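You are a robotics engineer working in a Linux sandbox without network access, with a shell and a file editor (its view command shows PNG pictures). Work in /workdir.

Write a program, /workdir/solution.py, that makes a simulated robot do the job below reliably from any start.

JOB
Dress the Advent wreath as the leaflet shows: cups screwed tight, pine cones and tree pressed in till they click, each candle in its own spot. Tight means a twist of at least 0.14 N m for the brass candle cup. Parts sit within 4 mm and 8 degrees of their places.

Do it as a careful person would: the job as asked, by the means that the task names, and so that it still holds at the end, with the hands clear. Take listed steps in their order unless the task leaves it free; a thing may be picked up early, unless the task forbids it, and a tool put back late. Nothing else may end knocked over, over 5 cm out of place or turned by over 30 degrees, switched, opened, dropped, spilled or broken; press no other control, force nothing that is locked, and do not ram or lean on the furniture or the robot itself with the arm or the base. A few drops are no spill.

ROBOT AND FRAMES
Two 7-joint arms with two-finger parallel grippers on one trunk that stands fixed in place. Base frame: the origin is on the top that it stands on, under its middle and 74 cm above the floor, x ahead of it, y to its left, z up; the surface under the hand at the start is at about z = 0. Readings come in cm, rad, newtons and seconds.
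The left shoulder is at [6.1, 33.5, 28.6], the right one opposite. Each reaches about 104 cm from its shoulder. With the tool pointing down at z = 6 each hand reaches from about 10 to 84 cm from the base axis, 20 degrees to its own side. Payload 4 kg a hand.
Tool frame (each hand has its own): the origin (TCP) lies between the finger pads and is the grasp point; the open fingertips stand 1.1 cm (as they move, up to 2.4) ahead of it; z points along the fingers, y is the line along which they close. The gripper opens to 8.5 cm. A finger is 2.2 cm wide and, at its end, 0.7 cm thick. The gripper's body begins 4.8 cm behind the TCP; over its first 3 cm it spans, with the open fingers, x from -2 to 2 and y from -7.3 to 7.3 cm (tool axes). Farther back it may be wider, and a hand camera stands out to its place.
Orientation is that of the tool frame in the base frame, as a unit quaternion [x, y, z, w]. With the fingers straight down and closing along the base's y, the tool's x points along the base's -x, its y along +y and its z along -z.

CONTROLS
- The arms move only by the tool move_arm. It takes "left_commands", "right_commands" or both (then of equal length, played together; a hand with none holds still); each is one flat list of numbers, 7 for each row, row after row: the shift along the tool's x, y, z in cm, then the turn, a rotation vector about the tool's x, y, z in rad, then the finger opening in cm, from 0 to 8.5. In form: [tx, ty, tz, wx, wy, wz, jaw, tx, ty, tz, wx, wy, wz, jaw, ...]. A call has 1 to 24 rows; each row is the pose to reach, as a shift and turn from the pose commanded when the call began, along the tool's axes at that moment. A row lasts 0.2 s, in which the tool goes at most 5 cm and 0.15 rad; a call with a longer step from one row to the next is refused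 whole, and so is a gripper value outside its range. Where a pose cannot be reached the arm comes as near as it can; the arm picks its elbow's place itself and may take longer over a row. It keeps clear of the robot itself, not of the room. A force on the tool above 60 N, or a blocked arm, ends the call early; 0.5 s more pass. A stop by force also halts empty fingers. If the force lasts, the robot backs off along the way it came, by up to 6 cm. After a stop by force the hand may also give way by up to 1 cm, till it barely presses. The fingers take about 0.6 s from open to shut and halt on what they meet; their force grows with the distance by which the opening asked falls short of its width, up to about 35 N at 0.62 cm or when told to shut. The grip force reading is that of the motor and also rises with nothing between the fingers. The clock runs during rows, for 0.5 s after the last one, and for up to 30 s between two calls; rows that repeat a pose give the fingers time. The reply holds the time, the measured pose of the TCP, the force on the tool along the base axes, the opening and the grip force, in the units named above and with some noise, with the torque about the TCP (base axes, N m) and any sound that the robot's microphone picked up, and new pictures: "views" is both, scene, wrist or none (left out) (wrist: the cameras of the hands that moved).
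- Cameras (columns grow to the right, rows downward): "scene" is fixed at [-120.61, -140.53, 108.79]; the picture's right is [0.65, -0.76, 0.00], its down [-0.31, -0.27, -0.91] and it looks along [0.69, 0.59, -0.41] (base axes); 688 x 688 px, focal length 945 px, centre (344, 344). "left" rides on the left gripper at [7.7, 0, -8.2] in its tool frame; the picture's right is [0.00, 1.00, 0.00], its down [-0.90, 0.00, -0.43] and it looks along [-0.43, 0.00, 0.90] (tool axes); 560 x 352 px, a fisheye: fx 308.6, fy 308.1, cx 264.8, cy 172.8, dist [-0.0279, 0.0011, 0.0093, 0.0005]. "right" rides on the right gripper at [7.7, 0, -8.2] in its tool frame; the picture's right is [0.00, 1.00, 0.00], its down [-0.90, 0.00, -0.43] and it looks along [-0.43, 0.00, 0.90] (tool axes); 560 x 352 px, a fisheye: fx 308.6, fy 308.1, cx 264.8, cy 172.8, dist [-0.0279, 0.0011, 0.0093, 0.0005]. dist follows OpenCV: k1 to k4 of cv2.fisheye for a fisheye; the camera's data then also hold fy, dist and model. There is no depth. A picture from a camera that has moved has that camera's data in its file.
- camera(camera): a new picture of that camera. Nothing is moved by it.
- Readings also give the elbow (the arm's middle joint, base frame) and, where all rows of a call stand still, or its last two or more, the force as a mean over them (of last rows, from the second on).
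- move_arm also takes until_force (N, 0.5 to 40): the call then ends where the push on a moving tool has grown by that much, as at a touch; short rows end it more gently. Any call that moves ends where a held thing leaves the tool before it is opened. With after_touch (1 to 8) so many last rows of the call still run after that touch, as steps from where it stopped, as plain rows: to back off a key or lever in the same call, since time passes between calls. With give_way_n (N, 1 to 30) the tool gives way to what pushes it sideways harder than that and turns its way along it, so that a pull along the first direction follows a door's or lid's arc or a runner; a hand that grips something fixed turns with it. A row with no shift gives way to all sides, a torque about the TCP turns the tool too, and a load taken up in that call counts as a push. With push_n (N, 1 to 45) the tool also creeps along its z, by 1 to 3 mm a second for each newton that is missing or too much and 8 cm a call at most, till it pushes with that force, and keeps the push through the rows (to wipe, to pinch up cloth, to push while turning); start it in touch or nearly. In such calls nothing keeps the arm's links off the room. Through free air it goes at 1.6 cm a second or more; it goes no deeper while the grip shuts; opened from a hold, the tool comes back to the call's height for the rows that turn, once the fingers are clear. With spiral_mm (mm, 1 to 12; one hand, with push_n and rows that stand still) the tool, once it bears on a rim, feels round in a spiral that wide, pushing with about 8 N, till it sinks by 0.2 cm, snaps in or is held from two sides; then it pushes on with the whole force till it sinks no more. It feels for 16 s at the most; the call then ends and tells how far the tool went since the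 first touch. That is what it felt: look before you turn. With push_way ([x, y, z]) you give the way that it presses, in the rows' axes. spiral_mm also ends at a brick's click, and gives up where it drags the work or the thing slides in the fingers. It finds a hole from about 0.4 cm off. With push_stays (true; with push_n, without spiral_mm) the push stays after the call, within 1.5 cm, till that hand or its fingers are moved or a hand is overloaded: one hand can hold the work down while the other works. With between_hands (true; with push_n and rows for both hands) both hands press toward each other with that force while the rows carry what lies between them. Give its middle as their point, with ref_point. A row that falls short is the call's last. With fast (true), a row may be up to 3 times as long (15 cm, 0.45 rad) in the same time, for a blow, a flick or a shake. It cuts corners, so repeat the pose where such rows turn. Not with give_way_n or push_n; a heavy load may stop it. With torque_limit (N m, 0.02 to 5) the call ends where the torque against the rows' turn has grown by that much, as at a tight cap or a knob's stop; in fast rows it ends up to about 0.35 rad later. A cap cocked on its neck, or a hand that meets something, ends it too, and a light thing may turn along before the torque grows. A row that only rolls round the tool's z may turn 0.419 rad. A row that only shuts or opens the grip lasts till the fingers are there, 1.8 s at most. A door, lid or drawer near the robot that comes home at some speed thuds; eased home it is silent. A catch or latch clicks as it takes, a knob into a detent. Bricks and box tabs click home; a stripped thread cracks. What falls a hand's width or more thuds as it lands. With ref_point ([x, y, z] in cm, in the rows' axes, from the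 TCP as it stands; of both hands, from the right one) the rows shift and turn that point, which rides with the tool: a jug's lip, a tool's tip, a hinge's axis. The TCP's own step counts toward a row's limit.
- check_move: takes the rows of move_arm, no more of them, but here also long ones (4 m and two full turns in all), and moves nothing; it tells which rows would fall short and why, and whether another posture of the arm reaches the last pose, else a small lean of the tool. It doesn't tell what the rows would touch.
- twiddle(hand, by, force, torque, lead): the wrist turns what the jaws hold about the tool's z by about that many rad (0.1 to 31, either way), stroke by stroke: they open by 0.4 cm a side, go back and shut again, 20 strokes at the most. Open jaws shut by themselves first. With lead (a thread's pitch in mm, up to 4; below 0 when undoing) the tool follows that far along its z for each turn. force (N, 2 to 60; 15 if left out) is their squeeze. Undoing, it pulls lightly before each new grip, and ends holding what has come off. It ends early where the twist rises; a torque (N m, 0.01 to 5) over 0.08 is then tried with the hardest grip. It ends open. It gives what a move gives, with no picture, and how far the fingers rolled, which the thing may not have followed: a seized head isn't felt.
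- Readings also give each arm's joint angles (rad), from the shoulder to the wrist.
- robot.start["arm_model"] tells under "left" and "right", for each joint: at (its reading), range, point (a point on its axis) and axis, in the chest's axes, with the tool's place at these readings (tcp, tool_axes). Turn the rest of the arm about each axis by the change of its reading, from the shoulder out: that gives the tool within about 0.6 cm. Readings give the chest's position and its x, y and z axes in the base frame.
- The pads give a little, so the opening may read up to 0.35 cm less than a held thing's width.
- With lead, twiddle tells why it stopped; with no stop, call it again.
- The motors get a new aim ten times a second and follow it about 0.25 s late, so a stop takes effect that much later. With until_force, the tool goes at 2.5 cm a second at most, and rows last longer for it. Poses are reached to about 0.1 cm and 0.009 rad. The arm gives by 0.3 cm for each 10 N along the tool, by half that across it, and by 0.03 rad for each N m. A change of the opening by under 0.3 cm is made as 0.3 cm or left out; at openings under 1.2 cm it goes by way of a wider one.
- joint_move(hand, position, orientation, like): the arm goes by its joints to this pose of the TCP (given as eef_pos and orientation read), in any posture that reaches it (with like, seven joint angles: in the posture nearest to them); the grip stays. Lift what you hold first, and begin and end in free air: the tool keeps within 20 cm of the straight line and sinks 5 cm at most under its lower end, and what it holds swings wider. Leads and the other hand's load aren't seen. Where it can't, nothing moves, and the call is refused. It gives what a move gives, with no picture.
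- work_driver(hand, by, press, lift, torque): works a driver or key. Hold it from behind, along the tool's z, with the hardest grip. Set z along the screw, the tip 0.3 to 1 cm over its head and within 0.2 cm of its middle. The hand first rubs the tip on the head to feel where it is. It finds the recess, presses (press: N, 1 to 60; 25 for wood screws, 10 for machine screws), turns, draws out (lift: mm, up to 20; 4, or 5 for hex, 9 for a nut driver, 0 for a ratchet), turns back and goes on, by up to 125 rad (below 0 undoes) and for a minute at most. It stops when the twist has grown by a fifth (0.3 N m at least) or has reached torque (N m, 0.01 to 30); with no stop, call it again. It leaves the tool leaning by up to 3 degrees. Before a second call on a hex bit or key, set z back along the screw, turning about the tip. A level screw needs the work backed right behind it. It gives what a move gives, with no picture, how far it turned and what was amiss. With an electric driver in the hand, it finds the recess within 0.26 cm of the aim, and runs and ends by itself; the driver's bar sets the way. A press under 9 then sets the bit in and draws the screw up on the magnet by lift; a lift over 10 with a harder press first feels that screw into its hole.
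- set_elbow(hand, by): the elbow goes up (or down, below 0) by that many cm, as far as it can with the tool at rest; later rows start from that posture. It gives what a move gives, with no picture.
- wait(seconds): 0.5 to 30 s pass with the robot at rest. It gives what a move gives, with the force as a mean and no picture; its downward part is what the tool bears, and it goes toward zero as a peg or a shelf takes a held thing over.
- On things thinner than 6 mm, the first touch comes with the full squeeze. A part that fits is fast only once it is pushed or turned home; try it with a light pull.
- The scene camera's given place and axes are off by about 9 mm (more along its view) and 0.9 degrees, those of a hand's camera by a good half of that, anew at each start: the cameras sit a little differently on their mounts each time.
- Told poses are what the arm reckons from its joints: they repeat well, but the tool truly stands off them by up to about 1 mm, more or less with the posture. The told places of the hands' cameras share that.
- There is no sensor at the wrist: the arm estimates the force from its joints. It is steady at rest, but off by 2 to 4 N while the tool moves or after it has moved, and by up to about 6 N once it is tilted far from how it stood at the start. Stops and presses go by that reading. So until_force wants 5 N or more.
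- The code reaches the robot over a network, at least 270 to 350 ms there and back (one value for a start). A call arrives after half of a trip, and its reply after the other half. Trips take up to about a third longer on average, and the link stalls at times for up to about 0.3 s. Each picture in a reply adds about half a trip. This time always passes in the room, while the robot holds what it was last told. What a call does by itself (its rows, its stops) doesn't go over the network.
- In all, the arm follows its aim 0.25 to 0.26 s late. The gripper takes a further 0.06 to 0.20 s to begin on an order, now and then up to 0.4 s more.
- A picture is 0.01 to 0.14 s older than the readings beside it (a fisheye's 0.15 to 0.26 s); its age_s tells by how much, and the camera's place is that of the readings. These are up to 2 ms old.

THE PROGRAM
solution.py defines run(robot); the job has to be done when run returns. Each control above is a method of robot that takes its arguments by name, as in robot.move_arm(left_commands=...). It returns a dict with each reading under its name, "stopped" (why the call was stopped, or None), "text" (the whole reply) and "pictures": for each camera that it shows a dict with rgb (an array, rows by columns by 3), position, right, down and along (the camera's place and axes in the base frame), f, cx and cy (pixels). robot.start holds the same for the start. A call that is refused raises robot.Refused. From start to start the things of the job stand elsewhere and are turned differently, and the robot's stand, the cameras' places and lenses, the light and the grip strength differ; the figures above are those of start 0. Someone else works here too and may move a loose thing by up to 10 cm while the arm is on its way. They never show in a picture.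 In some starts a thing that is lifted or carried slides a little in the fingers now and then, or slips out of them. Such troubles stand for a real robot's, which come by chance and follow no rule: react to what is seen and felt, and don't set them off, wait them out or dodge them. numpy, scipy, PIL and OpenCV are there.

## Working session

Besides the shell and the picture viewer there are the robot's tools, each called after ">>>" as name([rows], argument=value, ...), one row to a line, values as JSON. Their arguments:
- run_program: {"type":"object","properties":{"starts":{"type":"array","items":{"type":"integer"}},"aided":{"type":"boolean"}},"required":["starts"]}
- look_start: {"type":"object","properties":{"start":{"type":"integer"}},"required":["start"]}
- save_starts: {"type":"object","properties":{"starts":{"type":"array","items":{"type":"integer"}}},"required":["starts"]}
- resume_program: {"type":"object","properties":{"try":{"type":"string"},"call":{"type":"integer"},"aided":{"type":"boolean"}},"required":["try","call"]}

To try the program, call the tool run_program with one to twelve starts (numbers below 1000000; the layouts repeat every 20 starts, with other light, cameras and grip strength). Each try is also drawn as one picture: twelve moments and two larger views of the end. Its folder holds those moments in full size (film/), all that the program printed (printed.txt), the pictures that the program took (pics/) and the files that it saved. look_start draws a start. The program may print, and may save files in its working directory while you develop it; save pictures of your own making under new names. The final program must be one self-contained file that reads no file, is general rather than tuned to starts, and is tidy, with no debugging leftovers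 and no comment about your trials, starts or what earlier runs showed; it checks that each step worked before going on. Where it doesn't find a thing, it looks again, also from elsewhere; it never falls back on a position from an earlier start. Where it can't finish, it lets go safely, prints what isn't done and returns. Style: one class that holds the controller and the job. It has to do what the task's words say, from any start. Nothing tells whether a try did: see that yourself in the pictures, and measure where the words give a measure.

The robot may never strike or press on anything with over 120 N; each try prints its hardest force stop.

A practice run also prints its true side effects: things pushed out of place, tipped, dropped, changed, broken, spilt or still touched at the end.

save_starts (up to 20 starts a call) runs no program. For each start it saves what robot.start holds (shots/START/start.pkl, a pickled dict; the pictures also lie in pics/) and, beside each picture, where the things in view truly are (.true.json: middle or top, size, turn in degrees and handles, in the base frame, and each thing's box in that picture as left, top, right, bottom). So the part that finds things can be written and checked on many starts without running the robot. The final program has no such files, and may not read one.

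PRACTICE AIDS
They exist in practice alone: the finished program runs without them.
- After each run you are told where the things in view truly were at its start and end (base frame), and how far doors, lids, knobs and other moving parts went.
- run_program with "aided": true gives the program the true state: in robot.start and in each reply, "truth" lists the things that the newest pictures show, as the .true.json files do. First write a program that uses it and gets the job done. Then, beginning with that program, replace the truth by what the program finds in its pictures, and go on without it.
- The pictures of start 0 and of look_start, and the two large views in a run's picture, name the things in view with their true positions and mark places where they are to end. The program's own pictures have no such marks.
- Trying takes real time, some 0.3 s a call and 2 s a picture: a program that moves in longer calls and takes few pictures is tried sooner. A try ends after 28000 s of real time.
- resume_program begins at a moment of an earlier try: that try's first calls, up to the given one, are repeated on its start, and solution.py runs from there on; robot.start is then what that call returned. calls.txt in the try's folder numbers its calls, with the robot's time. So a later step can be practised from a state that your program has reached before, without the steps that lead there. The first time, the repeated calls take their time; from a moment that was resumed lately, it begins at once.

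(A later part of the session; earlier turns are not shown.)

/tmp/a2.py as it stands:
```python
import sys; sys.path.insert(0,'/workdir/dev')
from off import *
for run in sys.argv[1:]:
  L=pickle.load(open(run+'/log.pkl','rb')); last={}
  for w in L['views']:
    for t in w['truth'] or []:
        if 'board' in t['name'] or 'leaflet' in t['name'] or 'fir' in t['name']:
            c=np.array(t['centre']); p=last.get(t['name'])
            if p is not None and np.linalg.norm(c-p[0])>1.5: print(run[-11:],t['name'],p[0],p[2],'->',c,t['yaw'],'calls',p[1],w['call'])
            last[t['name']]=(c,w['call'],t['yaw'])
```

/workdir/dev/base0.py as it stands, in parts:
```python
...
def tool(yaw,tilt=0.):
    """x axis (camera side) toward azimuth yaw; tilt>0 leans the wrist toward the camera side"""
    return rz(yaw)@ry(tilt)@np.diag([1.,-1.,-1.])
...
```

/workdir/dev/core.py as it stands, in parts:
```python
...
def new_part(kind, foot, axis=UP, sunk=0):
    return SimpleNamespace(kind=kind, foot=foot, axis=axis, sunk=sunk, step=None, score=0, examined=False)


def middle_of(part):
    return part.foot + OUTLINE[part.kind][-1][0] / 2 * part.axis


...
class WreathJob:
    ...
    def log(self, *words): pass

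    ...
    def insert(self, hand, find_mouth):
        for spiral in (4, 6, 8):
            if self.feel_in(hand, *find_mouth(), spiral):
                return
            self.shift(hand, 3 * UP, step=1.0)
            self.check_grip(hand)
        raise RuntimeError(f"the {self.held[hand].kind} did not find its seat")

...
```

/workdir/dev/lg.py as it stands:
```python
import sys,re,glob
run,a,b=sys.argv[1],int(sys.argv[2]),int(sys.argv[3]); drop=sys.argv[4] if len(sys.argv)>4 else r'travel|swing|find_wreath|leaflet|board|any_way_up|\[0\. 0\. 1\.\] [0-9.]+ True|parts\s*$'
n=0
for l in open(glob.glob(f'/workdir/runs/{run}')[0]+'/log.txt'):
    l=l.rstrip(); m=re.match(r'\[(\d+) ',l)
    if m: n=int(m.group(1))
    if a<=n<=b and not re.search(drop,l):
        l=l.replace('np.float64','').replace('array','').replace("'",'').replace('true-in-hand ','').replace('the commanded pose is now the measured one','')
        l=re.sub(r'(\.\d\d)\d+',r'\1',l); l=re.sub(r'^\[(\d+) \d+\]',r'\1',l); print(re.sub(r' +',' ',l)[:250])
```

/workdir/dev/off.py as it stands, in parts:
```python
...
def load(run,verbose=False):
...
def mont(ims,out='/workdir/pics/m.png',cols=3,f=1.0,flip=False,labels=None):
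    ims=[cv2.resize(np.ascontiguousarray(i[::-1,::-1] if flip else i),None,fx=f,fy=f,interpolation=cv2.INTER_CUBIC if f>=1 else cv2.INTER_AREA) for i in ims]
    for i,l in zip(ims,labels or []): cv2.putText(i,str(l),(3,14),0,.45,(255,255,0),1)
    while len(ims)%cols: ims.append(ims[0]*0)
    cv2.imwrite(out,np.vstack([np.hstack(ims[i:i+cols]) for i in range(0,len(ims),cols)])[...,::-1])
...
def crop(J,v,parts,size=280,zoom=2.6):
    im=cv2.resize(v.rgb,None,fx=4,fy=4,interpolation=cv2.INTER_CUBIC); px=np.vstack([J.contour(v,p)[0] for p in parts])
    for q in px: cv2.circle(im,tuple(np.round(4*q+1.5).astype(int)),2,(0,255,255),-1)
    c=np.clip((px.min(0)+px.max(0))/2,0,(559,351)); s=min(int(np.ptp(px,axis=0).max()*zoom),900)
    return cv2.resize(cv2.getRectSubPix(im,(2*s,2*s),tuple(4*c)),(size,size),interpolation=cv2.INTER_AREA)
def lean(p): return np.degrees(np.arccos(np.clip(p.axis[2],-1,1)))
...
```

>>> run_program(starts=[44,57,50,53,46,42], aided=true)

```text
start 44: the program ran to its end; ended at 4074 s after 1660 calls; force stops 0; side effects: none; picture: runs/025_start44/film.png
truly, at the start (base frame, cm): fir wreath middle [34.8, 7.5, 2.6], turned -91.0 degrees; cream advent candle middle [23.5, 30.9, 6.2], turned -87.0 degrees; green advent candle middle [23.0, 38.4, 5.5], turned -87.0 degrees; pink advent candle middle [31.4, 31.4, 4.7], turned -87.0 degrees; red advent candle middle [31.0, 38.9, 4.0], turned -87.0 degrees; brass candle cup middle [20.6, -19.7, 3.5], turned -77.0 degrees; brass candle cup middle [22.3, -27.0, 3.5], turned -77.0 degrees; brass candle cup middle [28.4, -17.9, 3.5], turned -77.0 degrees; brass candle cup middle [30.0, -25.2, 3.5], turned -77.0 degrees; pine cone middle [36.6, -16.0, 3.2], turned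 -77.0 degrees; pine cone middle [38.3, -23.3, 3.2], turned -77.0 degrees; pine cone middle [40.0, -30.6, 3.2], turned -77.0 degrees; pine cone middle [31.7, -32.5, 3.2], turned -77.0 degrees; white wooden tree middle [50.6, 43.2, 3.8], turned -171.0 degrees; second wreath parts board middle [31.7, -25.9, 1.3], turned -77.0 degrees; wreath leaflet middle [61.1, 32.0, 13.3], turned -89.0 degrees
truly, at the end (base frame, cm): fir wreath middle [34.8, 7.8, 2.6], turned -91.0 degrees; cream advent candle middle [38.4, 9.4, 4.8], turned -141.0 degrees; green advent candle middle [40.4, 12.8, 10.3], turned -159.0 degrees; pink advent candle middle [30.3, 12.9, 9.5], turned -117.0 degrees; red advent candle middle [30.2, 2.7, 8.8], turned -177.0 degrees; brass candle cup middle [40.4, 2.7, 5.3], turned -32.0 degrees; brass candle cup middle [40.5, 12.8, 5.3], turned -29.0 degrees; brass candle cup middle [30.2, 2.8, 5.3], turned -75.0 degrees; brass candle cup middle [30.3, 12.9, 5.3], turned -31.0 degrees; pine cone middle [28.1, 7.9, 3.8], turned 60.0 degrees; pine cone middle [35.4, 15.0, 3.8], turned -76.0 degrees; pine cone middle [39.9, -30.6, 3.2], turned -77.0 degrees; pine cone middle [31.6, -32.6, 3.2], turned -77.0 degrees; white wooden tree middle [35.3, 7.8, 6.5], turned -18.0 degrees; first wreath parts board middle [32.4, 40.0, 0.9], turned -87.0 degrees; second wreath parts board middle [31.6, -25.9, 1.3], turned -77.0 degrees
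357 ('cone', 90) dropped on purpose
425 ('cone', 90) the hand met something on its way to the cone
[579 1564] WRONG refused right [ 0.11  0.79  0.    0.96 -0.47  2.17  1.38]
[579 1564] WRONG refused right [ 0.27  0.87  0.    0.94 -0.38  2.42  2.73]
581 ('cone', 90) the right hand did not get to its place
[661 1766] WRONG refused right [ 0.11  0.79  0.    0.96 -0.46  2.17  1.38]
[661 1766] WRONG refused right [ 0.27  0.86  0.    0.94 -0.38  2.42  2.73]
663 ('cone', 180) the right hand did not get to its place
818 ('cone', 180) dropped on purpose
903 ('cone', 180) the cone did not click
1234 ('cream', 135) dropped on purpose
1440 ('cream', 135) the cream could not be brought into a pose to work from
1650 ('cream', 135) the cream could not be brought into a pose to work from
left [('cone', 90), ('cone', 180), ('cream', 135)]

start 57: the program ran to its end; ended at 3951 s after 1627 calls; force stops 0; side effects: none; picture: runs/025_start57/film.png
truly, at the start (base frame, cm): fir wreath middle [30.0, -3.5, 2.6], turned -90.0 degrees; cream advent candle middle [18.5, 19.2, 6.2], turned -90.0 degrees; green advent candle middle [18.6, 26.7, 5.5], turned -90.0 degrees; pink advent candle middle [26.5, 19.1, 4.7], turned -90.0 degrees; red advent candle middle [26.6, 26.6, 4.0], turned -90.0 degrees; brass candle cup middle [18.6, -28.9, 3.5], turned -82.0 degrees; brass candle cup middle [19.7, -36.3, 3.5], turned -82.0 degrees; brass candle cup middle [26.5, -27.8, 3.5], turned -82.0 degrees; brass candle cup middle [27.6, -35.2, 3.5], turned -82.0 degrees; pine cone middle [35.0, -26.6, 3.2], turned -82.0 degrees; pine cone middle [36.0, -34.0, 3.2], turned -82.0 degrees; pine cone middle [37.0, -41.4, 3.2], turned -82.0 degrees; pine cone middle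 [28.6, -42.6, 3.2], turned -82.0 degrees; white wooden tree middle [46.3, 25.5, 3.9], turned 98.0 degrees; second wreath parts board middle [29.2, -36.0, 1.3], turned -82.0 degrees; wreath leaflet middle [56.5, 22.5, 13.3], turned -90.0 degrees
truly, at the end (base frame, cm): fir wreath middle [30.1, -3.6, 2.6], turned -90.0 degrees; cream advent candle middle [18.4, 18.7, 6.2], turned -91.0 degrees; green advent candle middle [18.6, 26.2, 5.5], turned -91.0 degrees; pink advent candle middle [26.4, 18.6, 4.7], turned -91.0 degrees; red advent candle middle [26.6, 26.1, 4.0], turned -91.0 degrees; brass candle cup middle [35.7, -8.7, 5.3], turned -96.0 degrees; brass candle cup middle [35.7, 1.5, 5.3], turned -20.0 degrees; brass candle cup middle [25.5, -8.6, 5.3], turned -94.0 degrees; brass candle cup middle [25.6, 1.5, 5.3], turned -37.0 degrees; pine cone middle [30.6, -10.8, 3.8], turned -140.0 degrees; pine cone middle [38.9, -5.2, 3.9], turned 59.0 degrees; pine cone middle [37.0, -41.5, 3.2], turned -82.0 degrees; pine cone middle [28.6, -42.7, 3.2], turned -82.0 degrees; white wooden tree middle [30.6, -3.6, 6.5], turned 162.0 degrees; second wreath parts board middle [29.2, -36.1, 1.3], turned -82.0 degrees; first wreath parts board middle [28.1, 27.0, 0.9], turned -91.0 degrees
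392 ('cone', 180) dropped on purpose
[489 1282] LOST cone
489 ('cone', 180) a part slipped out of the right hand
739 ('cone', 180) the cone did not click
[805 1983] LOST cone
805 ('cone', 0) a part slipped out of the right hand
921 ('cone', 0) the hand met something on its way to the cone
984 ('cone', 0) the hand met something on its way to the cone
1195 ('cone', 270) the cone could not be brought into a pose to work from
1410 ('cone', 270) the cone could not be brought into a pose to work from
1621 ('cone', 270) the cone could not be brought into a pose to work from
left [('cone', 180), ('cone', 0), ('cone', 270), ('red', 45), ('pink', 315), ('green', 225), ('cream', 135)]

start 50: the program ran to its end; ended at 2275 s after 948 calls; force stops 0; side effects: none; picture: runs/025_start50/film.png
truly, at the start (base frame, cm): fir wreath middle [34.0, 6.8, 2.6], turned -88.0 degrees; cream advent candle middle [24.6, 29.6, 6.2], turned -88.0 degrees; green advent candle middle [24.3, 37.1, 5.5], turned -88.0 degrees; pink advent candle middle [32.6, 29.9, 4.7], turned -88.0 degrees; red advent candle middle [32.3, 37.4, 4.0], turned -88.0 degrees; brass candle cup middle [26.4, -20.2, 3.5], turned -90.0 degrees; brass candle cup middle [26.4, -27.7, 3.5], turned -90.0 degrees; brass candle cup middle [34.4, -20.2, 3.5], turned -90.0 degrees; brass candle cup middle [34.4, -27.7, 3.5], turned -90.0 degrees; pine cone middle [42.9, -20.2, 3.2], turned -90.0 degrees; pine cone middle [42.9, -27.7, 3.2], turned -90.0 degrees; pine cone middle [42.9, -35.2, 3.2], turned -90.0 degrees; pine cone middle [34.4, -35.2, 3.2], turned -90.0 degrees; white wooden tree middle [40.9, 34.2, 5.9], turned -88.0 degrees; second wreath parts board middle [35.9, -28.7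, 1.3], turned -90.0 degrees; wreath leaflet middle [61.5, 32.5, 13.3], turned -90.0 degrees
truly, at the end (base frame, cm): fir wreath middle [34.0, 6.7, 2.6], turned -88.0 degrees; cream advent candle middle [39.8, 1.8, 11.0], turned -119.0 degrees; green advent candle middle [39.4, 12.0, 10.3], turned -163.0 degrees; pink advent candle middle [29.2, 11.7, 9.5], turned -120.0 degrees; red advent candle middle [29.6, 1.5, 8.8], turned -34.0 degrees; brass candle cup middle [39.7, 1.8, 5.3], turned -132.0 degrees; brass candle cup middle [39.4, 12.0, 5.3], turned -45.0 degrees; brass candle cup middle [29.6, 1.5, 5.3], turned -74.0 degrees; brass candle cup middle [29.2, 11.7, 5.3], turned -41.0 degrees; pine cone middle [34.7, -0.5, 3.8], turned -150.0 degrees; pine cone middle [41.7, 7.0, 3.8], turned -122.0 degrees; pine cone middle [34.3, 13.9, 3.8], turned -118.0 degrees; pine cone middle [27.3, 6.5, 3.8], turned 1.0 degrees; white wooden tree middle [34.5, 6.7, 6.5], turned -132.0 degrees; first wreath parts board middle [33.8, 38.4, 0.9], turned -88.0 degrees; second wreath parts board middle [35.8, -28.7, 1.3], turned -90.0 degrees
317 ('cone', 180) dropped on purpose
449 ('cone', 270) dropped on purpose
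723 ('red', 45) dropped on purpose
left []

start 53: the program ran to its end; ended at 2264 s after 930 calls; force stops 0; side effects: none; picture: runs/025_start53/film.png
truly, at the start (base frame, cm): fir wreath middle [33.2, 6.3, 2.6], turned -90.0 degrees; cream advent candle middle [24.1, 31.6, 6.2], turned -93.0 degrees; green advent candle middle [24.4, 39.1, 5.5], turned -93.0 degrees; pink advent candle middle [32.0, 31.2, 4.7], turned -93.0 degrees; red advent candle middle [32.4, 38.7, 4.0], turned -93.0 degrees; brass candle cup middle [27.2, -19.6, 3.5], turned -95.0 degrees; brass candle cup middle [26.5, -27.1, 3.5], turned -95.0 degrees; brass candle cup middle [35.1, -20.3, 3.5], turned -95.0 degrees; brass candle cup middle [34.4, -27.8, 3.5], turned -95.0 degrees; pine cone middle [43.6, -21.1, 3.2], turned -95.0 degrees; pine cone middle [42.9, -28.6, 3.2], turned -95.0 degrees; pine cone middle [42.2, -36.1, 3.2], turned -95.0 degrees; pine cone middle [33.7, -35.3, 3.2], turned -95.0 degrees; white wooden tree middle [40.7, 34.7, 5.9], turned -93.0 degrees; wreath leaflet middle [60.9, 33.5, 13.3], turned -89.0 degrees; second wreath parts board middle [35.8, -28.9, 1.3], turned -95.0 degrees
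truly, at the end (base frame, cm): fir wreath middle [32.8, 5.8, 2.6], turned -90.0 degrees; cream advent candle middle [38.3, 0.7, 11.0], turned -123.0 degrees; green advent candle middle [38.4, 10.9, 10.3], turned -180.0 degrees; pink advent candle middle [28.2, 10.9, 9.5], turned -123.0 degrees; red advent candle middle [28.1, 0.8, 8.8], turned 87.0 degrees; brass candle cup middle [28.1, 0.7, 5.3], turned -80.0 degrees; brass candle cup middle [28.2, 10.9, 5.3], turned -49.0 degrees; brass candle cup middle [38.3, 0.7, 5.3], turned -107.0 degrees; brass candle cup middle [38.4, 10.9, 5.3], turned -77.0 degrees; pine cone middle [33.2, -1.4, 3.8], turned -150.0 degrees; pine cone middle [40.5, 5.8, 3.8], turned -28.0 degrees; pine cone middle [33.3, 13.0, 3.8], turned -39.0 degrees; pine cone middle [26.1, 5.8, 3.8], turned -22.0 degrees; white wooden tree middle [33.3, 5.8, 6.5], turned -138.0 degrees; first wreath parts board middle [34.0, 39.6, 0.9], turned -93.0 degrees; second wreath parts board middle [34.9, -30.4, 1.3], turned -97.0 degrees
325 ('cone', 90) dropped on purpose
528 ('cone', 180) dropped on purpose
[608 1636] LOST cone
608 ('cone', 180) a part slipped out of the right hand
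780 ('red', 45) dropped on purpose
left []

start 46: the program ran to its end; ended at 3239 s after 1339 calls; force stops 0; side effects: none; picture: runs/025_start46/film.png
truly, at the start (base frame, cm): fir wreath middle [32.8, 5.3, 2.6], turned -90.0 degrees; cream advent candle middle [24.1, 31.2, 6.2], turned -84.0 degrees; green advent candle middle [23.4, 38.7, 5.5], turned -84.0 degrees; pink advent candle middle [32.1, 32.0, 4.7], turned -84.0 degrees; red advent candle middle [31.4, 39.5, 4.0], turned -84.0 degrees; brass candle cup middle [24.3, -17.4, 3.5], turned -105.0 degrees; brass candle cup middle [22.4, -24.7, 3.5], turned -105.0 degrees; brass candle cup middle [32.0, -19.5, 3.5], turned -105.0 degrees; brass candle cup middle [30.1, -26.7, 3.5], turned -105.0 degrees; pine cone middle [40.2, -21.7, 3.2], turned -105.0 degrees; pine cone middle [38.3, -28.9, 3.2], turned -105.0 degrees; pine cone middle [36.4, -36.2, 3.2], turned -105.0 degrees; pine cone middle [28.2, -34.0, 3.2], turned -105.0 degrees; white wooden tree middle [40.2, 36.8, 5.9], turned -84.0 degrees; second wreath parts board middle [31.3, -28.1, 1.3], turned -105.0 degrees; wreath leaflet middle [61.1, 37.7, 13.3], turned -89.0 degrees
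truly, at the end (base frame, cm): fir wreath middle [33.0, 5.5, 2.6], turned -91.0 degrees; cream advent candle middle [38.5, 0.2, 11.0], turned -114.0 degrees; green advent candle middle [38.7, 10.4, 10.3], turned -159.0 degrees; pink advent candle middle [28.5, 10.7, 9.5], turned -119.0 degrees; red advent candle middle [30.9, 3.2, 3.5], turned -149.0 degrees; brass candle cup middle [28.3, 0.5, 5.3], turned -107.0 degrees; brass candle cup middle [28.5, 10.7, 5.3], turned -59.0 degrees; brass candle cup middle [38.5, 0.2, 5.3], turned -104.0 degrees; brass candle cup middle [38.7, 10.4, 5.3], turned -60.0 degrees; pine cone middle [33.3, -1.8, 3.8], turned -105.0 degrees; pine cone middle [40.7, 5.3, 3.8], turned 106.0 degrees; pine cone middle [33.6, 13.4, 3.9], turned -95.0 degrees; pine cone middle [26.3, 5.6, 3.8], turned 105.0 degrees; white wooden tree middle [33.5, 5.4, 6.5], turned -129.0 degrees; first wreath parts board middle [32.8, 40.6, 0.9], turned -84.0 degrees; second wreath parts board middle [31.3, -28.1, 1.3], turned -105.0 degrees
325 ('cone', 180) dropped on purpose
521 ('cone', 270) dropped on purpose
613 ('cone', 270) the hand met something on its way to the cone
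678 ('cone', 270) the hand met something on its way to the cone
739 ('red', 45) dropped on purpose
1018 ('red', 45) the red could not be brought into a pose to work from
1204 ('red', 45) the red could not be brought into a pose to work from
left [('cone', 270), ('red', 45)]

start 42: the program ran to its end; ended at 2366 s after 968 calls; force stops 0; side effects: none; picture: runs/025_start42/film.png
truly, at the start (base frame, cm): fir wreath middle [35.0, 11.5, 2.6], turned -90.0 degrees; cream advent candle middle [23.4, 36.3, 6.2], turned -100.0 degrees; green advent candle middle [24.6, 43.7, 5.5], turned -100.0 degrees; pink advent candle middle [31.3, 35.0, 4.7], turned -100.0 degrees; red advent candle middle [32.5, 42.4, 4.0], turned -100.0 degrees; brass candle cup middle [20.5, -15.6, 3.5], turned -85.0 degrees; brass candle cup middle [21.1, -23.1, 3.5], turned -85.0 degrees; brass candle cup middle [28.5, -14.9, 3.5], turned -85.0 degrees; brass candle cup middle [29.1, -22.4, 3.5], turned -85.0 degrees; pine cone middle [36.9, -14.2, 3.2], turned -85.0 degrees; pine cone middle [37.6, -21.7, 3.2], turned -85.0 degrees; pine cone middle [38.2, -29.2, 3.2], turned -85.0 degrees; pine cone middle [29.7, -29.9, 3.2], turned -85.0 degrees; white wooden tree middle [40.3, 37.5, 5.9], turned -100.0 degrees; second wreath parts board middle [30.7, -23.3, 1.3], turned -85.0 degrees; wreath leaflet middle [61.5, 37.5, 13.3], turned -90.0 degrees
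truly, at the end (base frame, cm): fir wreath middle [35.0, 11.5, 2.6], turned -90.0 degrees; cream advent candle middle [40.6, 6.4, 11.0], turned -136.0 degrees; green advent candle middle [40.7, 16.6, 10.3], turned 170.0 degrees; pink advent candle middle [30.4, 16.6, 9.5], turned -145.0 degrees; red advent candle middle [30.4, 6.4, 8.8], turned -174.0 degrees; brass candle cup middle [40.6, 6.4, 5.3], turned -40.0 degrees; brass candle cup middle [40.7, 16.5, 5.3], turned -69.0 degrees; brass candle cup middle [30.4, 6.4, 5.3], turned -85.0 degrees; brass candle cup middle [30.5, 16.6, 5.3], turned -69.0 degrees; pine cone middle [35.5, 4.3, 3.8], turned -123.0 degrees; pine cone middle [42.7, 11.4, 3.8], turned -130.0 degrees; pine cone middle [28.3, 11.5, 3.8], turned -69.0 degrees; pine cone middle [40.2, -29.8, 3.3], turned -139.0 degrees; white wooden tree middle [35.5, 11.5, 6.5], turned -144.0 degrees; first wreath parts board middle [34.2, 43.1, 0.9], turned -100.0 degrees; second wreath parts board middle [31.7, -23.9, 1.3], turned -87.0 degrees
300 ('cone', 90) dropped on purpose
459 ('cone', 270) dropped on purpose
610 ('cone', 270) the cone did not find its seat
721 ('cone', 270) the cone did not find its seat
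879 ('cream', 135) dropped on purpose
left [('cone', 270)]
```

```bash
cd /workdir; cat > /tmp/f1.py <<'E'
import re,glob,sys,numpy as np
np.set_printoptions(precision=2,suppress=True,linewidth=200)
R=[]
for f in sorted(sum((glob.glob(f'/workdir/runs/{a}*/log.txt') for a in sys.argv[1:]),[])):
    F={}
    for l in open(f):
        m=re.match(r'\[(\d+) \d+\] F (\S+) (\[.*?\]) (\[.*?\])',l)
        if m: F[m[2]]=eval(m[3])
        m=re.match(r'\[(\d+) \d+\] LIFT (\w+) (\w+) (\S+) (\[.*?\]) (\[.*?\])',l)
        if m:
            R.append((F['0.5'][2],F['0.25'][2],eval(m[5])[2],float(m[4])))
            if float(m[4]) and (R[-1][2]<-2 or R[-1][2]-R[-1][0]<-2.2): print(f[14:25],m[1],m[2],m[3],R[-1])
R=np.array(R); print(len(R))
for n,x in (('above',R[:,0]),('at',R[:,1]),('lift',R[:,2]),('lift-above',R[:,2]-R[:,0]),('lift-at',R[:,2]-R[:,1])): print(n,np.percentile(x,[0,2,10,50,90,98,100]))
E
python3 /tmp/f1.py 025; python3 /tmp/a2.py runs/025_*
```

```text
025_start42 264 tree left (-2.7, -2.1, -2.6, 1.4)
025_start42 295 cone right (1.5, -0.6, -1.2, 1.4)
025_start42 454 cone right (1.3, -0.5, -1.4, 1.4)
025_start42 789 red left (-2.5, -3.9, -3.5, 1.6)
025_start42 817 pink left (-1.7, -2.0, -2.8, 1.6)
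025_start42 846 green left (-2.3, -0.8, -3.0, 1.6)
025_start42 873 cream left (-1.9, -1.0, -3.4, 1.6)
025_start44 813 cone right (1.9, 2.4, -2.1, 1.4)
025_start44 885 cone right (1.3, 1.9, -1.6, 1.4)
025_start44 1093 cone right (2.1, 0.8, -0.9, 1.4)
025_start44 1177 pink left (1.4, -1.4, -1.5, 1.6)
025_start46 294 cone right (0.8, 0.3, -2.6, 1.4)
025_start46 319 cone right (-0.9, 1.0, -2.8, 1.4)
025_start46 483 cone right (2.0, 0.0, -3.0, 1.4)
025_start46 514 cone right (1.0, -1.4, -2.7, 1.4)
025_start50 251 tree left (0.1, -0.5, -2.1, 1.4)
025_start50 415 cone right (2.2, 1.6, -0.5, 1.4)
025_start50 862 pink left (2.4, 0.9, -0.4, 1.6)
025_start53 272 tree left (0.7, -0.2, -1.8, 1.4)
025_start57 358 cone right (0.8, 2.2, -2.9, 1.4)
025_start57 386 cone right (0.9, 0.1, -1.8, 1.4)
109
above [-2.7  -2.24 -1.04  0.6   2.1   2.6   3.4 ]
at [-3.9  -2.   -0.92  0.9   2.42  3.59  5.7 ]
lift [-3.8  -3.48 -2.82 -1.    0.5   1.17  2.  ]
lift-above [-5.8  -4.89 -3.42 -1.4   0.02  0.58  0.7 ]
lift-at [-6.8  -5.28 -4.   -1.7  -0.08  0.4   1.8 ]
025_start53 second wreath parts board [ 35.7 -29.1   1.3] -96.0 -> [ 34.9 -30.5   1.3] -97.0 calls 602 618
```

```bash
cd /workdir && sed -i "s/r'travel|swing|find_wreath/r' F 0|LIFT|sockets|locate|\\\\] wreath|travel|swing|find_wreath/" dev/lg.py && sed -i "s/l=re.sub(r'(\\\\.\\\\d\\\\d)/l=re.sub(r'cost: \\\\S+ hand: |spare: |height: |width: |offset: ','',l); &/" dev/lg.py; python3 dev/lg.py 025_start42 459 725 | cut -c1-190 | head -64
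```

```text
459 TROUBLE dropped on purpose
 cone [ 23.22 -18.58 3.8 ] [-0.14 0.97 -0.21] 0.38 False
501 STEP (cone, 270)
517 examined cone [ 23.2 -18.67 3.72] [-0.13 0.98 -0.17] 0.3
517 ways clear_away -5.0 turn_over -1.5 drag -8.0
517 plan cone [ 23.2 -18.67 3.72] [-0.13 0.98 -0.17] {right, 3.1, 2.86, risk: 0.71, [-0.51, 3.89, 0.97, 1.7, 0.52], 1.8, merit: -0.02, goal: (([ 38.17, -29.14, 0.4 ]), (5.49), 0)}
528 gripped 3.17 at [ 22.77 -15.09 4.69 1.7 0.52]
535 view 102 feel_in:1282 err [-0.23 0. 0.07] tilt 10 vs 0 gap 3.17
535 held cone 0.38 [-0.44 -0.02 0.26] [ 0.93 0.02 -0.38]
538 touch [ 38.21 -29.19 1.54] [ 38.17 -29.14 1.8 ] [-1.6, 1.1, 1.1]
539 press 10 {spiral_mm: 4} [ 36.91 -27.82 5.33] [0.2, 1.7, 8.1]
542 view 103 feel_in:1282 err [0.42 0.07 0.1 ] tilt 23 vs 1 gap 3.08 BIG
542 held cone 0.38 [ 0.45 0.01 -0.18] [ 0.93 0.03 -0.36]
547 touch [ 38.12 -29.17 1.85] [ 38.17 -29.14 1.8 ] [-0.7, 1.6, 0.1]
 STOP 548 move_arm stopped in row 2 (right hand): it sank and bears again, or is held from two sides; 
548 press 10 {spiral_mm: 6} [ 37.42 -27.97 4.32] [-2.5, 2.7, 2.3]
567 examined cone [ 38.52 -27.64 3.59] [ 0.61 -0.77 -0.16] 0.32
567 ways clear_away -5.0 turn_over -1.5 drag -8.0
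567 plan cone [ 38.52 -27.64 3.59] [ 0.61 -0.77 -0.16] {right, 3.1, 2.86, risk: 0.72, [2.43, -3.08, 1.0, -0.9, 0.52], 1.8, merit: -0.02, goal: (([ 38.17, -29.14, 0.4 ]), (5.49), 0)}
578 gripped 3.08 at [ 40.72 -30.41 4.6 -0.9 0.52]
587 view 109 feel_in:1282 err [ 0.29 0.02 -0.35] tilt 1 vs 0 gap 3.08 BIG
587 held cone 0.39 [ 0.05 -0.02 -0.16] [ 0.94 0.01 -0.33]
592 touch [ 38.13 -29.06 1.38] [ 38.17 -29.14 1.8 ] [-0.8, 2.4, 1.4]
593 press 10 {spiral_mm: 4} [ 37.03 -27.89 5.14] [-5.2, -1.1, 8.5]
596 view 110 feel_in:1282 err [ 0.36 -0.03 -0.34] tilt 2 vs 1 gap 3.08 BIG
596 held cone 0.39 [ 0.05 -0.02 -0.22] [ 0.95 0.01 -0.32]
599 touch [ 38.19 -29.06 1.37] [ 38.17 -29.14 1.8 ] [-1.7, 1.4, 1.4]
600 press 10 {spiral_mm: 6} [ 36.47 -27.79 5.13] [-2.1, -2.8, 9.7]
603 view 111 feel_in:1282 err [ 0.37 0.01 -0.32] tilt 1 vs 0 gap 3.08 BIG
603 held cone 0.4 [ 0.08 -0.02 -0.2 ] [ 0.95 0.01 -0.32]
608 touch [ 38.16 -29.13 1.37] [ 38.17 -29.14 1.8 ] [-0.8, 1.3, 2.3]
609 press 10 {spiral_mm: 8} [ 36.4 -27.81 5.1 ] [-2.8, -2.9, 8.8]
610 TROUBLE the cone did not find its seat
 cone [ 38.58 -27.57 3.87] [ 0.61 -0.76 -0.24] 0.39 False
660 STEP (cone, 270)
676 examined cone [ 38.55 -27.54 3.67] [ 0.61 -0.78 -0.18] 0.31
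676 ways clear_away -5.0 turn_over -2.7 drag -8.0
676 plan cone [ 38.55 -27.54 3.67] [ 0.61 -0.78 -0.18] {right, 3.1, 2.86, risk: 0.71, [2.41, -3.09, 0.95, -0.91, 0.52], 1.8, merit: -1.25, goal: (([ 37.94, -14.43, 0.4 ]), (2.35), 0)}
685 gripped 3.08 at [ 40.72 -30.34 4.62 -0.91 0.52]
693 view 129 feel_in:1282 err [ 0.4 -0.07 -0.27] tilt 1 vs 0 gap 3.08 BIG
693 held cone 0.36 [ 0.09 0.01 -0.12] [ 0.95 -0. -0.33]
695 touch [ 37.89 -14.45 1.22] [ 37.94 -14.43 1.8 ] [-6.9, -1.4, -1.7]
696 press 10 {spiral_mm: 4} [ 39.55 -16.01 3.68] [-6.1, -0.5, 7.6]
702 view 130 feel_in:1282 err [ 0.36 0.03 -0.36] tilt 3 vs 0 gap 3.08 BIG
702 held cone 0.34 [-0. 0.03 -0.07] [ 0.94 -0.01 -0.34]
707 touch [ 37.93 -14.41 1.36] [ 37.94 -14.43 1.8 ] [-6.8, -1.7, 1.0]
 STOP 708 move_arm stopped in row 2 (right hand): it sank and bears again, or is held from two sides; 
708 press 10 {spiral_mm: 6} [ 39.37 -16.05 3.67] [-4.4, -1.9, 0.3]
714 view 131 feel_in:1282 err [ 0.37 0.02 -0.36] tilt 1 vs 0 gap 3.08 BIG
714 held cone 0.36 [ 0.1 0.02 -0.14] [ 0.94 -0.01 -0.33]
719 touch [ 38.05 -14.37 1.33] [ 37.94 -14.43 1.8 ] [-6.9, -1.7, 0.9]
 STOP 720 move_arm stopped in row 2 (right hand): it sank and bears again, or is held from two sides; 
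720 press 10 {spiral_mm: 8} [ 39.27 -16.04 3.66] [-4.7, -1.5, 1.2]
721 TROUBLE the cone did not find its seat
```

```bash
cd /workdir && cat > /tmp/x1.py <<'E'
import sys,re; sys.path.insert(0,'/workdir/dev')
from off import *
ims=[]
for run in sorted(glob.glob('/workdir/runs/025_*')):
    J,V=load(run)
    for l in open(run+'/log.txt'):
        m=re.match(r'\[(\d+) \d+\] examined (cone) \[(.*?)\] \[(.*?)\] (\S+)',l)
        if m:
            p=new_part(m[2],np.array(m[3].split(),float),np.array(m[4].split(),float)); v=[v for v in V if v.call<=int(m[1])][-1]; mid=middle_of(p)
            T=[t for t in v.truth if t['name']=='pine cone']
            t=min(T,key=lambda t:np.linalg.norm(t['centre']-mid)); e=t['centre']-mid
            print(run[-2:],m[1],mid.round(1),f'along {e@p.axis:.2f} across {np.linalg.norm(e-e@p.axis*p.axis):.2f} lean {lean(p):.0f}/{t["tilt"]} s{m[5]}',end=' | ')
    print()
J,V=load('025_start42')
for i in (104,106,108,109,110,102):
    v=V[i]; w=V[107] if i<=106 else v
    if v.held['right']:
        f,a=v.held['right'][1]; p=new_part('cone',v.tool[0]+v.tool[1]@f,v.tool[1]@a)
    else: p=[NS(**q) for q in w.parts if q['kind']=='cone' and not q['step']][0]
    ims.append(crop(J,v,[p],380,3.0))
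mont(ims,cols=3)
E
python3 /tmp/x1.py
```

```text
42 362 [ 36.5 -11.    4.5] along 0.10 across 0.05 lean 0/1 s0.54 | 42 517 [ 22.8 -15.9   3.2] along -0.08 across 0.06 lean 100/100 s0.3 | 42 567 [ 40.2 -29.8   3.1] along -0.04 across 0.16 lean 99/99 s0.32 | 42 676 [ 40.3 -29.7   3.2] along -0.08 across 0.13 lean 100/99 s0.31 | 
44 419 [25.9 -4.7  1.4] along -0.10 across 0.14 lean 103/99 s0.35 | 44 484 [26.  -4.7  1.3] along -0.13 across 0.17 lean 103/99 s0.35 | 44 534 [ 49.  -12.3   1.5] along -0.03 across 0.07 lean 103/100 s0.42 | 44 565 [ 60.  -24.9   1.4] along -0.04 across 0.08 lean 103/99 s0.42 | 44 646 [ 60.  -24.9   1.4] along -0.06 across 0.07 lean 103/99 s0.43 | 44 732 [ 60.2 -25.1   1.4] along -0.06 across 0.08 lean 103/99 s0.42 | 44 762 [ 49.9 -14.    1.4] along -0.04 across 0.11 lean 103/99 s0.39 | 44 801 [ 36.6 -16.    3.2] along 0.00 across 0.01 lean 0/0 s0.5 | 44 876 [34.   2.8  3.8] along 0.10 across 0.13 lean 0/100 s0.25 | 44 966 [43.5  8.2  3.8] along 0.02 across 0.10 lean 106/102 s0.36 | 44 1008 [ 50.2 -14.    1.5] along 0.07 across 0.07 lean 103/100 s0.4 | 44 1041 [ 59.9 -24.9   1.5] along 0.03 across 0.02 lean 103/100 s0.41 | 44 1083 [ 36.6 -16.    3.2] along 0.00 across 0.07 lean 0/0 s0.46 | 
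46 390 [59.4  3.5  1.4] along 0.03 across 0.08 lean 102/100 s0.41 | 46 445 [ 40.4 -21.7   3.2] along 0.00 across 0.20 lean 0/0 s0.47 | 46 584 [33.4 13.6  3.9] along 0.00 across 0.06 lean 104/100 s0.35 | 46 608 [33.6 13.1  3.9] along -0.06 across 0.05 lean 103/100 s0.3 | 46 671 [33.6 13.1  3.9] along -0.07 across 0.03 lean 102/100 s0.3 | 
50 379 [ 42.3 -12.4   2.8] along 0.00 across 0.11 lean 0/0 s0.58 | 50 512 [33.7 11.7  4. ] along -0.13 across 0.10 lean 102/100 s0.3 | 50 536 [34.5 15.2  3.9] along -0.15 across 0.12 lean 102/100 s0.37 | 50 560 [34.4 14.4  3.9] along -0.13 across 0.13 lean 102/100 s0.31 | 50 600 [52.9 -9.2  1.4] along 0.03 across 0.16 lean 102/99 s0.42 | 50 633 [ 43.  -22.1   3.2] along -0.05 across 0.16 lean 100/100 s0.32 | 50 677 [ 34.3 -35.1   3.2] along 0.00 across 0.05 lean 0/0 s0.48 | 
53 308 [ 43.6 -21.1   3.2] along 0.00 across 0.06 lean 0/0 s0.46 | 53 387 [ 33.6 -11.7   1.5] along 0.00 across 0.03 lean 104/100 s0.39 | 53 421 [ 51.9 -10.1   1.5] along 0.00 across 0.04 lean 102/99 s0.36 | 53 470 [ 44.3 -21.2   3.3] along -0.06 across 0.09 lean 59/63 s0.35 | 53 511 [ 42.8 -28.8   3.2] along 0.00 across 0.05 lean 0/0 s0.49 | 53 586 [40.4 -2.3  5.7] along -0.07 across 0.06 lean 76/73 s0.42 | 53 666 [ 41.9 -30.3   3.2] along 0.00 across 0.07 lean 0/0 s0.48 | 53 706 [ 32.6 -36.7   3.2] along 0.00 across 0.01 lean 0/0 s0.5 | 
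57 454 [38.5 -5.2  3.9] along 0.05 across 0.01 lean 98/100 s0.35 | 57 478 [37.8 -4.2  3.9] along -0.02 across 0.05 lean 58/63 s0.37 | 57 547 [36.  -1.7  3.9] along 0.03 across 0.06 lean 99/100 s0.35 | 57 571 [37.  -2.6  3.6] along 0.01 across 0.26 lean 92/99 s0.3 | 57 622 [ 48.1 -21.1   1.5] along 0.01 across 0.00 lean 103/99 s0.44 | 57 653 [ 50.9 -37.    1.5] along 0.01 across 0.06 lean 103/99 s0.43 | 57 700 [34.9 23.5  4.1] along -0.05 across 0.02 lean 22/26 s0.42 | 57 794 [39.  -5.   3.9] along 0.00 across 0.15 lean 62/62 s0.34 | 57 867 [38.9 -5.4  3.9] along -0.02 across 0.07 lean 55/56 s0.41 | 57 891 [39.  -5.3  3.8] along -0.02 across 0.09 lean 55/56 s0.4 | 57 915 [38.9 -5.3  3.8] along 0.04 across 0.09 lean 55/57 s0.39 | 57 979 [38.9 -5.3  3.8] along 0.02 across 0.09 lean 55/57 s0.39 | 57 1042 [39.  -5.3  3.8] along 0.02 across 0.09 lean 56/57 s0.38 | 57 1066 [38.9 -5.3  3.8] along 0.04 across 0.07 lean 56/58 s0.39 | 57 1090 [39.  -5.3  3.8] along 0.02 across 0.10 lean 55/58 s0.38 | 57 1114 [38.9 -5.3  3.8] along 0.07 across 0.09 lean 56/58 s0.39 | 57 1138 [38.9 -5.3  3.8] along 0.05 across 0.11 lean 56/58 s0.39 | 57 1162 [38.9 -5.3  3.8] along 0.03 across 0.17 lean 57/59 s0.37 | 57 1186 [38.9 -5.3  3.8] along -0.00 across 0.09 lean 59/60 s0.36 | 57 1257 [38.9 -5.3  3.8] along 0.02 across 0.10 lean 58/59 s0.38 | 57 1281 [38.9 -5.3  3.8] along 0.04 across 0.13 lean 57/59 s0.37 | 57 1305 [38.9 -5.3  3.8] along 0.02 across 0.14 lean 56/58 s0.37 | 57 1329 [38.9 -5.3  3.8] along 0.01 across 0.13 lean 56/58 s0.37 | 57 1353 [38.9 -5.3  3.8] along 0.04 across 0.18 lean 57/59 s0.37 | 57 1377 [38.9 -5.3  3.9] along 0.02 across 0.04 lean 56/58 s0.36 | 57 1401 [38.9 -5.3  3.8] along 0.04 across 0.09 lean 57/58 s0.39 | 57 1468 [38.9 -5.3  3.8] along 0.02 across 0.11 lean 58/60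 s0.36 | 57 1492 [38.9 -5.3  3.8] along -0.04 across 0.12 lean 59/60 s0.38 | 57 1516 [38.9 -5.3  3.9] along -0.01 across 0.11 lean 57/60 s0.39 | 57 1540 [38.9 -5.3  3.9] along -0.03 across 0.08 lean 57/59 s0.39 | 57 1564 [38.9 -5.3  3.8] along 0.01 across 0.12 lean 57/59 s0.38 | 57 1588 [38.9 -5.3  3.8] along 0.05 across 0.15 lean 57/60 s0.38 | 57 1612 [38.9 -5.2  3.8] along -0.02 across 0.10 lean 58/61 s0.37 | 
```

View /workdir/pics/m.png

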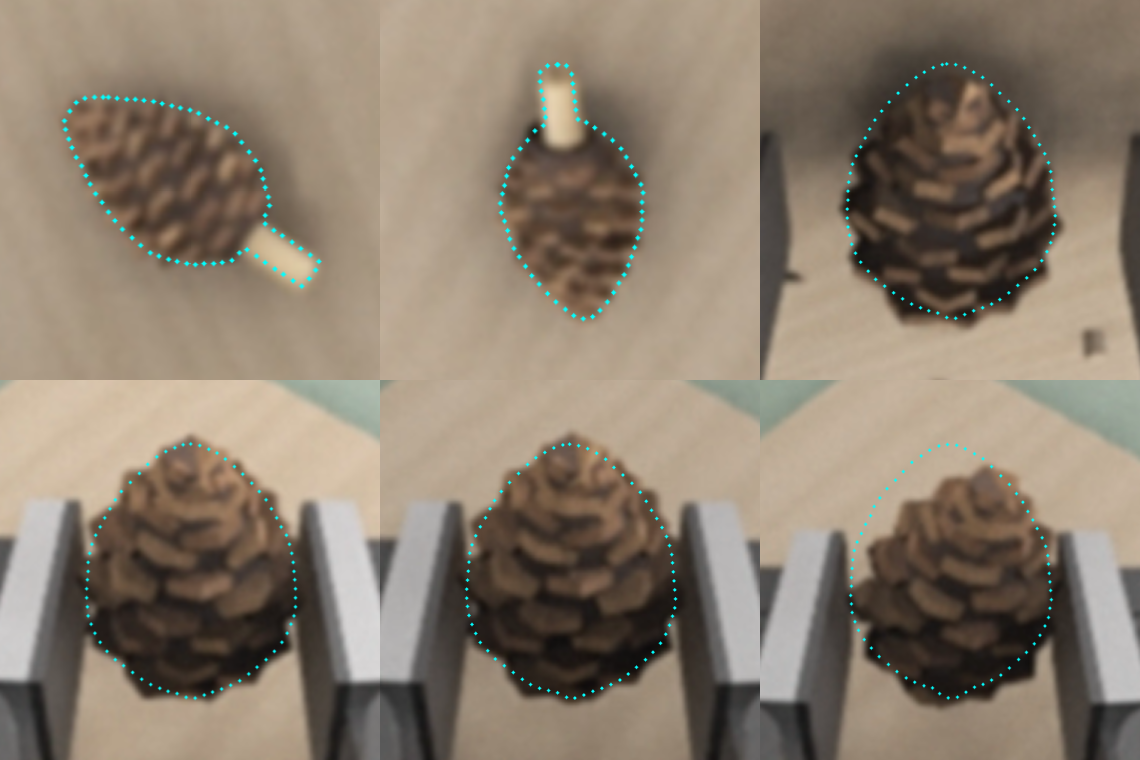

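```bash
cd /workdir && D=' F 0|LIFT|sockets|locate|\] wreath|travel|swing|find_wreath|leaflet|board|any_way_up|^      |parts\s*$|held|stopovers'; python3 dev/lg.py 025_start44 419 905 "$D" | sed 's/examined cone.*/ex/; s/plan cone//; s/ move_arm stopped in row//; s/feel_in:[0-9]*//' | grep -v ' ex$' | cut -c1-165; python3 dev/lg.py 025_start53 586 610 "${D/LIFT|/}" | cut -c1-165
```

```text
419 ways clear_away -5.0 drag -8.0
419  [23.4 -5.67 2. ] [ 0.91 0.34 -0.23] {right, 3.1, 2.87, risk: 0.14, [2.81, 1.07, 0.73, 0.62, 0.0], 1.8, merit: 1.61, goal: None}
425 TROUBLE the hand met something on its way to the cone
468 STEP (cone, 90)
484 ways clear_away -5.0 drag -8.0
484  [23.41 -5.67 1.97] [ 0.91 0.35 -0.23] {left, 3.1, 2.87, risk: 0.15, [2.44, 0.83, 0.98, 3.77, 0.26], 1.8, merit: 0.68, goal: None}
504 gripped 3.16 at [26.01 -4.77 2.95 3.77 0.26]
534 ways clear_away -5.0 drag -8.0
534  [ 50.63 -10.04 2.1 ] [-0.57 -0.79 -0.23] {right, 3.1, 2.87, risk: 0.14, [-1.78, -2.42, 0.71, 0.68, 0.0], 1.8, merit: 2.76, goal: None}
542 gripped 3.13 at [ 48.84 -12.51 2.81 0.68 0. ]
565 ways pick -5.8 clear_away -5.0 turn_over -3.5 drag -8.0
565  [ 59.88 -22.2 2.03] [ 0.05 -0.97 -0.22] {right, 3.1, 2.86, risk: 0.75, [0.23, -4.08, 0.69, -1.51, 0.65], 1.8, merit: -2.03, goal: (([ 36.61, -16.04, 0.4 ]), (3.
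576 gripped 3.09 at [ 60.08 -25.71 2.71 -1.51 0.65]
579 WRONG refused right [ 0.11 0.79 0. 0.96 -0.47 2.17 1.38]
579 DRIFT before 0.38 after 1.36 right [ 0.11 0.79 0. 0.96 -0.47 2.17 1.38]
579 WRONG refused right [ 0.27 0.87 0. 0.94 -0.38 2.42 2.73]
579 DRIFT before 0.38 after 2.71 right [ 0.27 0.87 0. 0.94 -0.38 2.42 2.73]
581 TROUBLE the right hand did not get to its place
630 STEP (cone, 180)
646 ways clear_away -5.0 turn_over -4.5 drag -8.0
646  [ 59.9 -22.23 2.04] [ 0.05 -0.97 -0.22] {right, 3.1, 2.86, risk: 0.75, [0.23, -4.08, 0.7, -1.51, 0.65], 1.8, merit: -2.97, goal: (([ 36.62, -16.06, 0.4 ]), (3.1
658 gripped 3.09 at [ 60.11 -25.9 2.74 -1.51 0.65]
661 WRONG refused right [ 0.11 0.79 0. 0.96 -0.46 2.17 1.38]
661 DRIFT before 0.38 after 1.36 right [ 0.11 0.79 0. 0.96 -0.46 2.17 1.38]
661 WRONG refused right [ 0.27 0.86 0. 0.94 -0.38 2.42 2.73]
661 DRIFT before 0.38 after 2.71 right [ 0.27 0.86 0. 0.94 -0.38 2.42 2.73]
663 TROUBLE the right hand did not get to its place
716 STEP (cone, 180)
732 ways clear_away -5.0 turn_over -4.2 drag -8.0
732  [ 60.05 -22.4 2.05] [ 0.04 -0.98 -0.22] {right, 3.1, 2.87, risk: 0.12, [0.1, -3.02, 0.77, 1.35, 0.0], 1.8, merit: 2.05, goal: None}
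739 gripped 3.13 at [ 60.09 -25.43 2.83 1.35 0. ]
762 ways pick -4.9 clear_away -5.0 turn_over -3.1 drag -8.0
762  [ 51.02 -16.48 2. ] [-0.4 0.89 -0.22] {right, 3.1, 2.73, risk: 1.93, [-1.99, 4.47, 0.76, 5.13, -0.92], 1.8, merit: -1.59, goal: (([ 36.58, -16.05, 0.4 ]), (2.61
775 gripped 3.03 at [ 49.05 -12.06 2.76 5.13 -0.92]
782 view 144  err [ 0.13 -0.06 -0.13] tilt 3 vs 0 gap 3.03
784 touch [ 36.62 -16.02 0.7 ] [ 36.58 -16.05 1.8 ] [2.1, 1.7, 2.2]
801 ways pick 1.8
801  [ 36.6 -16.01 0.4 ] [0. 0. 1.] {right, 3.1, 2.86, risk: 0.0, [0.0, 0.0, 4.54, 0.52, 0.0], 1.8, merit: 1.81, goal: (([42.49, 7.58, 1. ]), (0.78), 0)}
812 gripped 3.09 at [ 36.62 -15.97 4.94 0.52 0. ]
816 DROP (cone, 180) 0.61 [40.15 -1.71 8.37]
818 TROUBLE dropped on purpose
860 STEP (cone, 180)
876 ways pick -1.7
876  [33.98 2.75 1. ] [0. 0. 1.] {right, 3.1, 2.71, risk: 1.36, [0.0, 0.0, 5.45, 0.52, 0.0], 1.8, merit: -1.66, goal: (([42.51, 7.58, 1. ]), (0.78), 0)}
884 gripped 3.2 at [33.98 2.75 6.45 0.52 0. ]
889 view 167 sight_seat:1264 err [ 0.06 0.06 -0.39] tilt 137 vs 0 gap 3.2 BIG
891 view 168  err [ 0.16 0.08 -0.63] tilt 141 vs 1 gap 3.2 BIG
894 touch [42.48 7.52 1.43] [42.52 7.57 2.4 ] [0.6, 1.5, 2.9]
895 press 17 {} [42.89 7.8 6.57] [3.8, 2.4, 14.3]
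903 TROUBLE the cone did not click
586 examined cone [42.82 -3.57 4.98] [-0.86 0.45 0.25] 0.42
586 ways clear_away -5.0 turn_over -3.9 drag -8.0
586 plan cone [42.82 -3.57 4.98] [-0.86 0.45 0.25] {right, 3.1, 2.86, risk: 1.91, [-2.89, 1.52, 2.81, 2.66, 0.13], 1.8, merit: -2.37, goal: (([ 42.79, -28.91, 0.4 ])
594 gripped 3.04 at [40.02 -2.14 7.79 2.66 0.13]
595 LIFT cone right 0 [-0.7, -1.1, 0.0] [0.17, -0.1, 0.06]
602 view 113 feel_in:1282 err [0.12 0.01 0.02] tilt 3 vs 0 gap 3.04
607 touch [ 42.87 -28.72 1.56] [ 42.79 -28.91 1.8 ] [-1.8, -0.8, 1.9]
608 press 10 {spiral_mm: 4} [ 44.11 -26.95 4.03] [-2.2, -1.9, 0.8]
608 LOST cone
608 TROUBLE a part slipped out of the right hand
```

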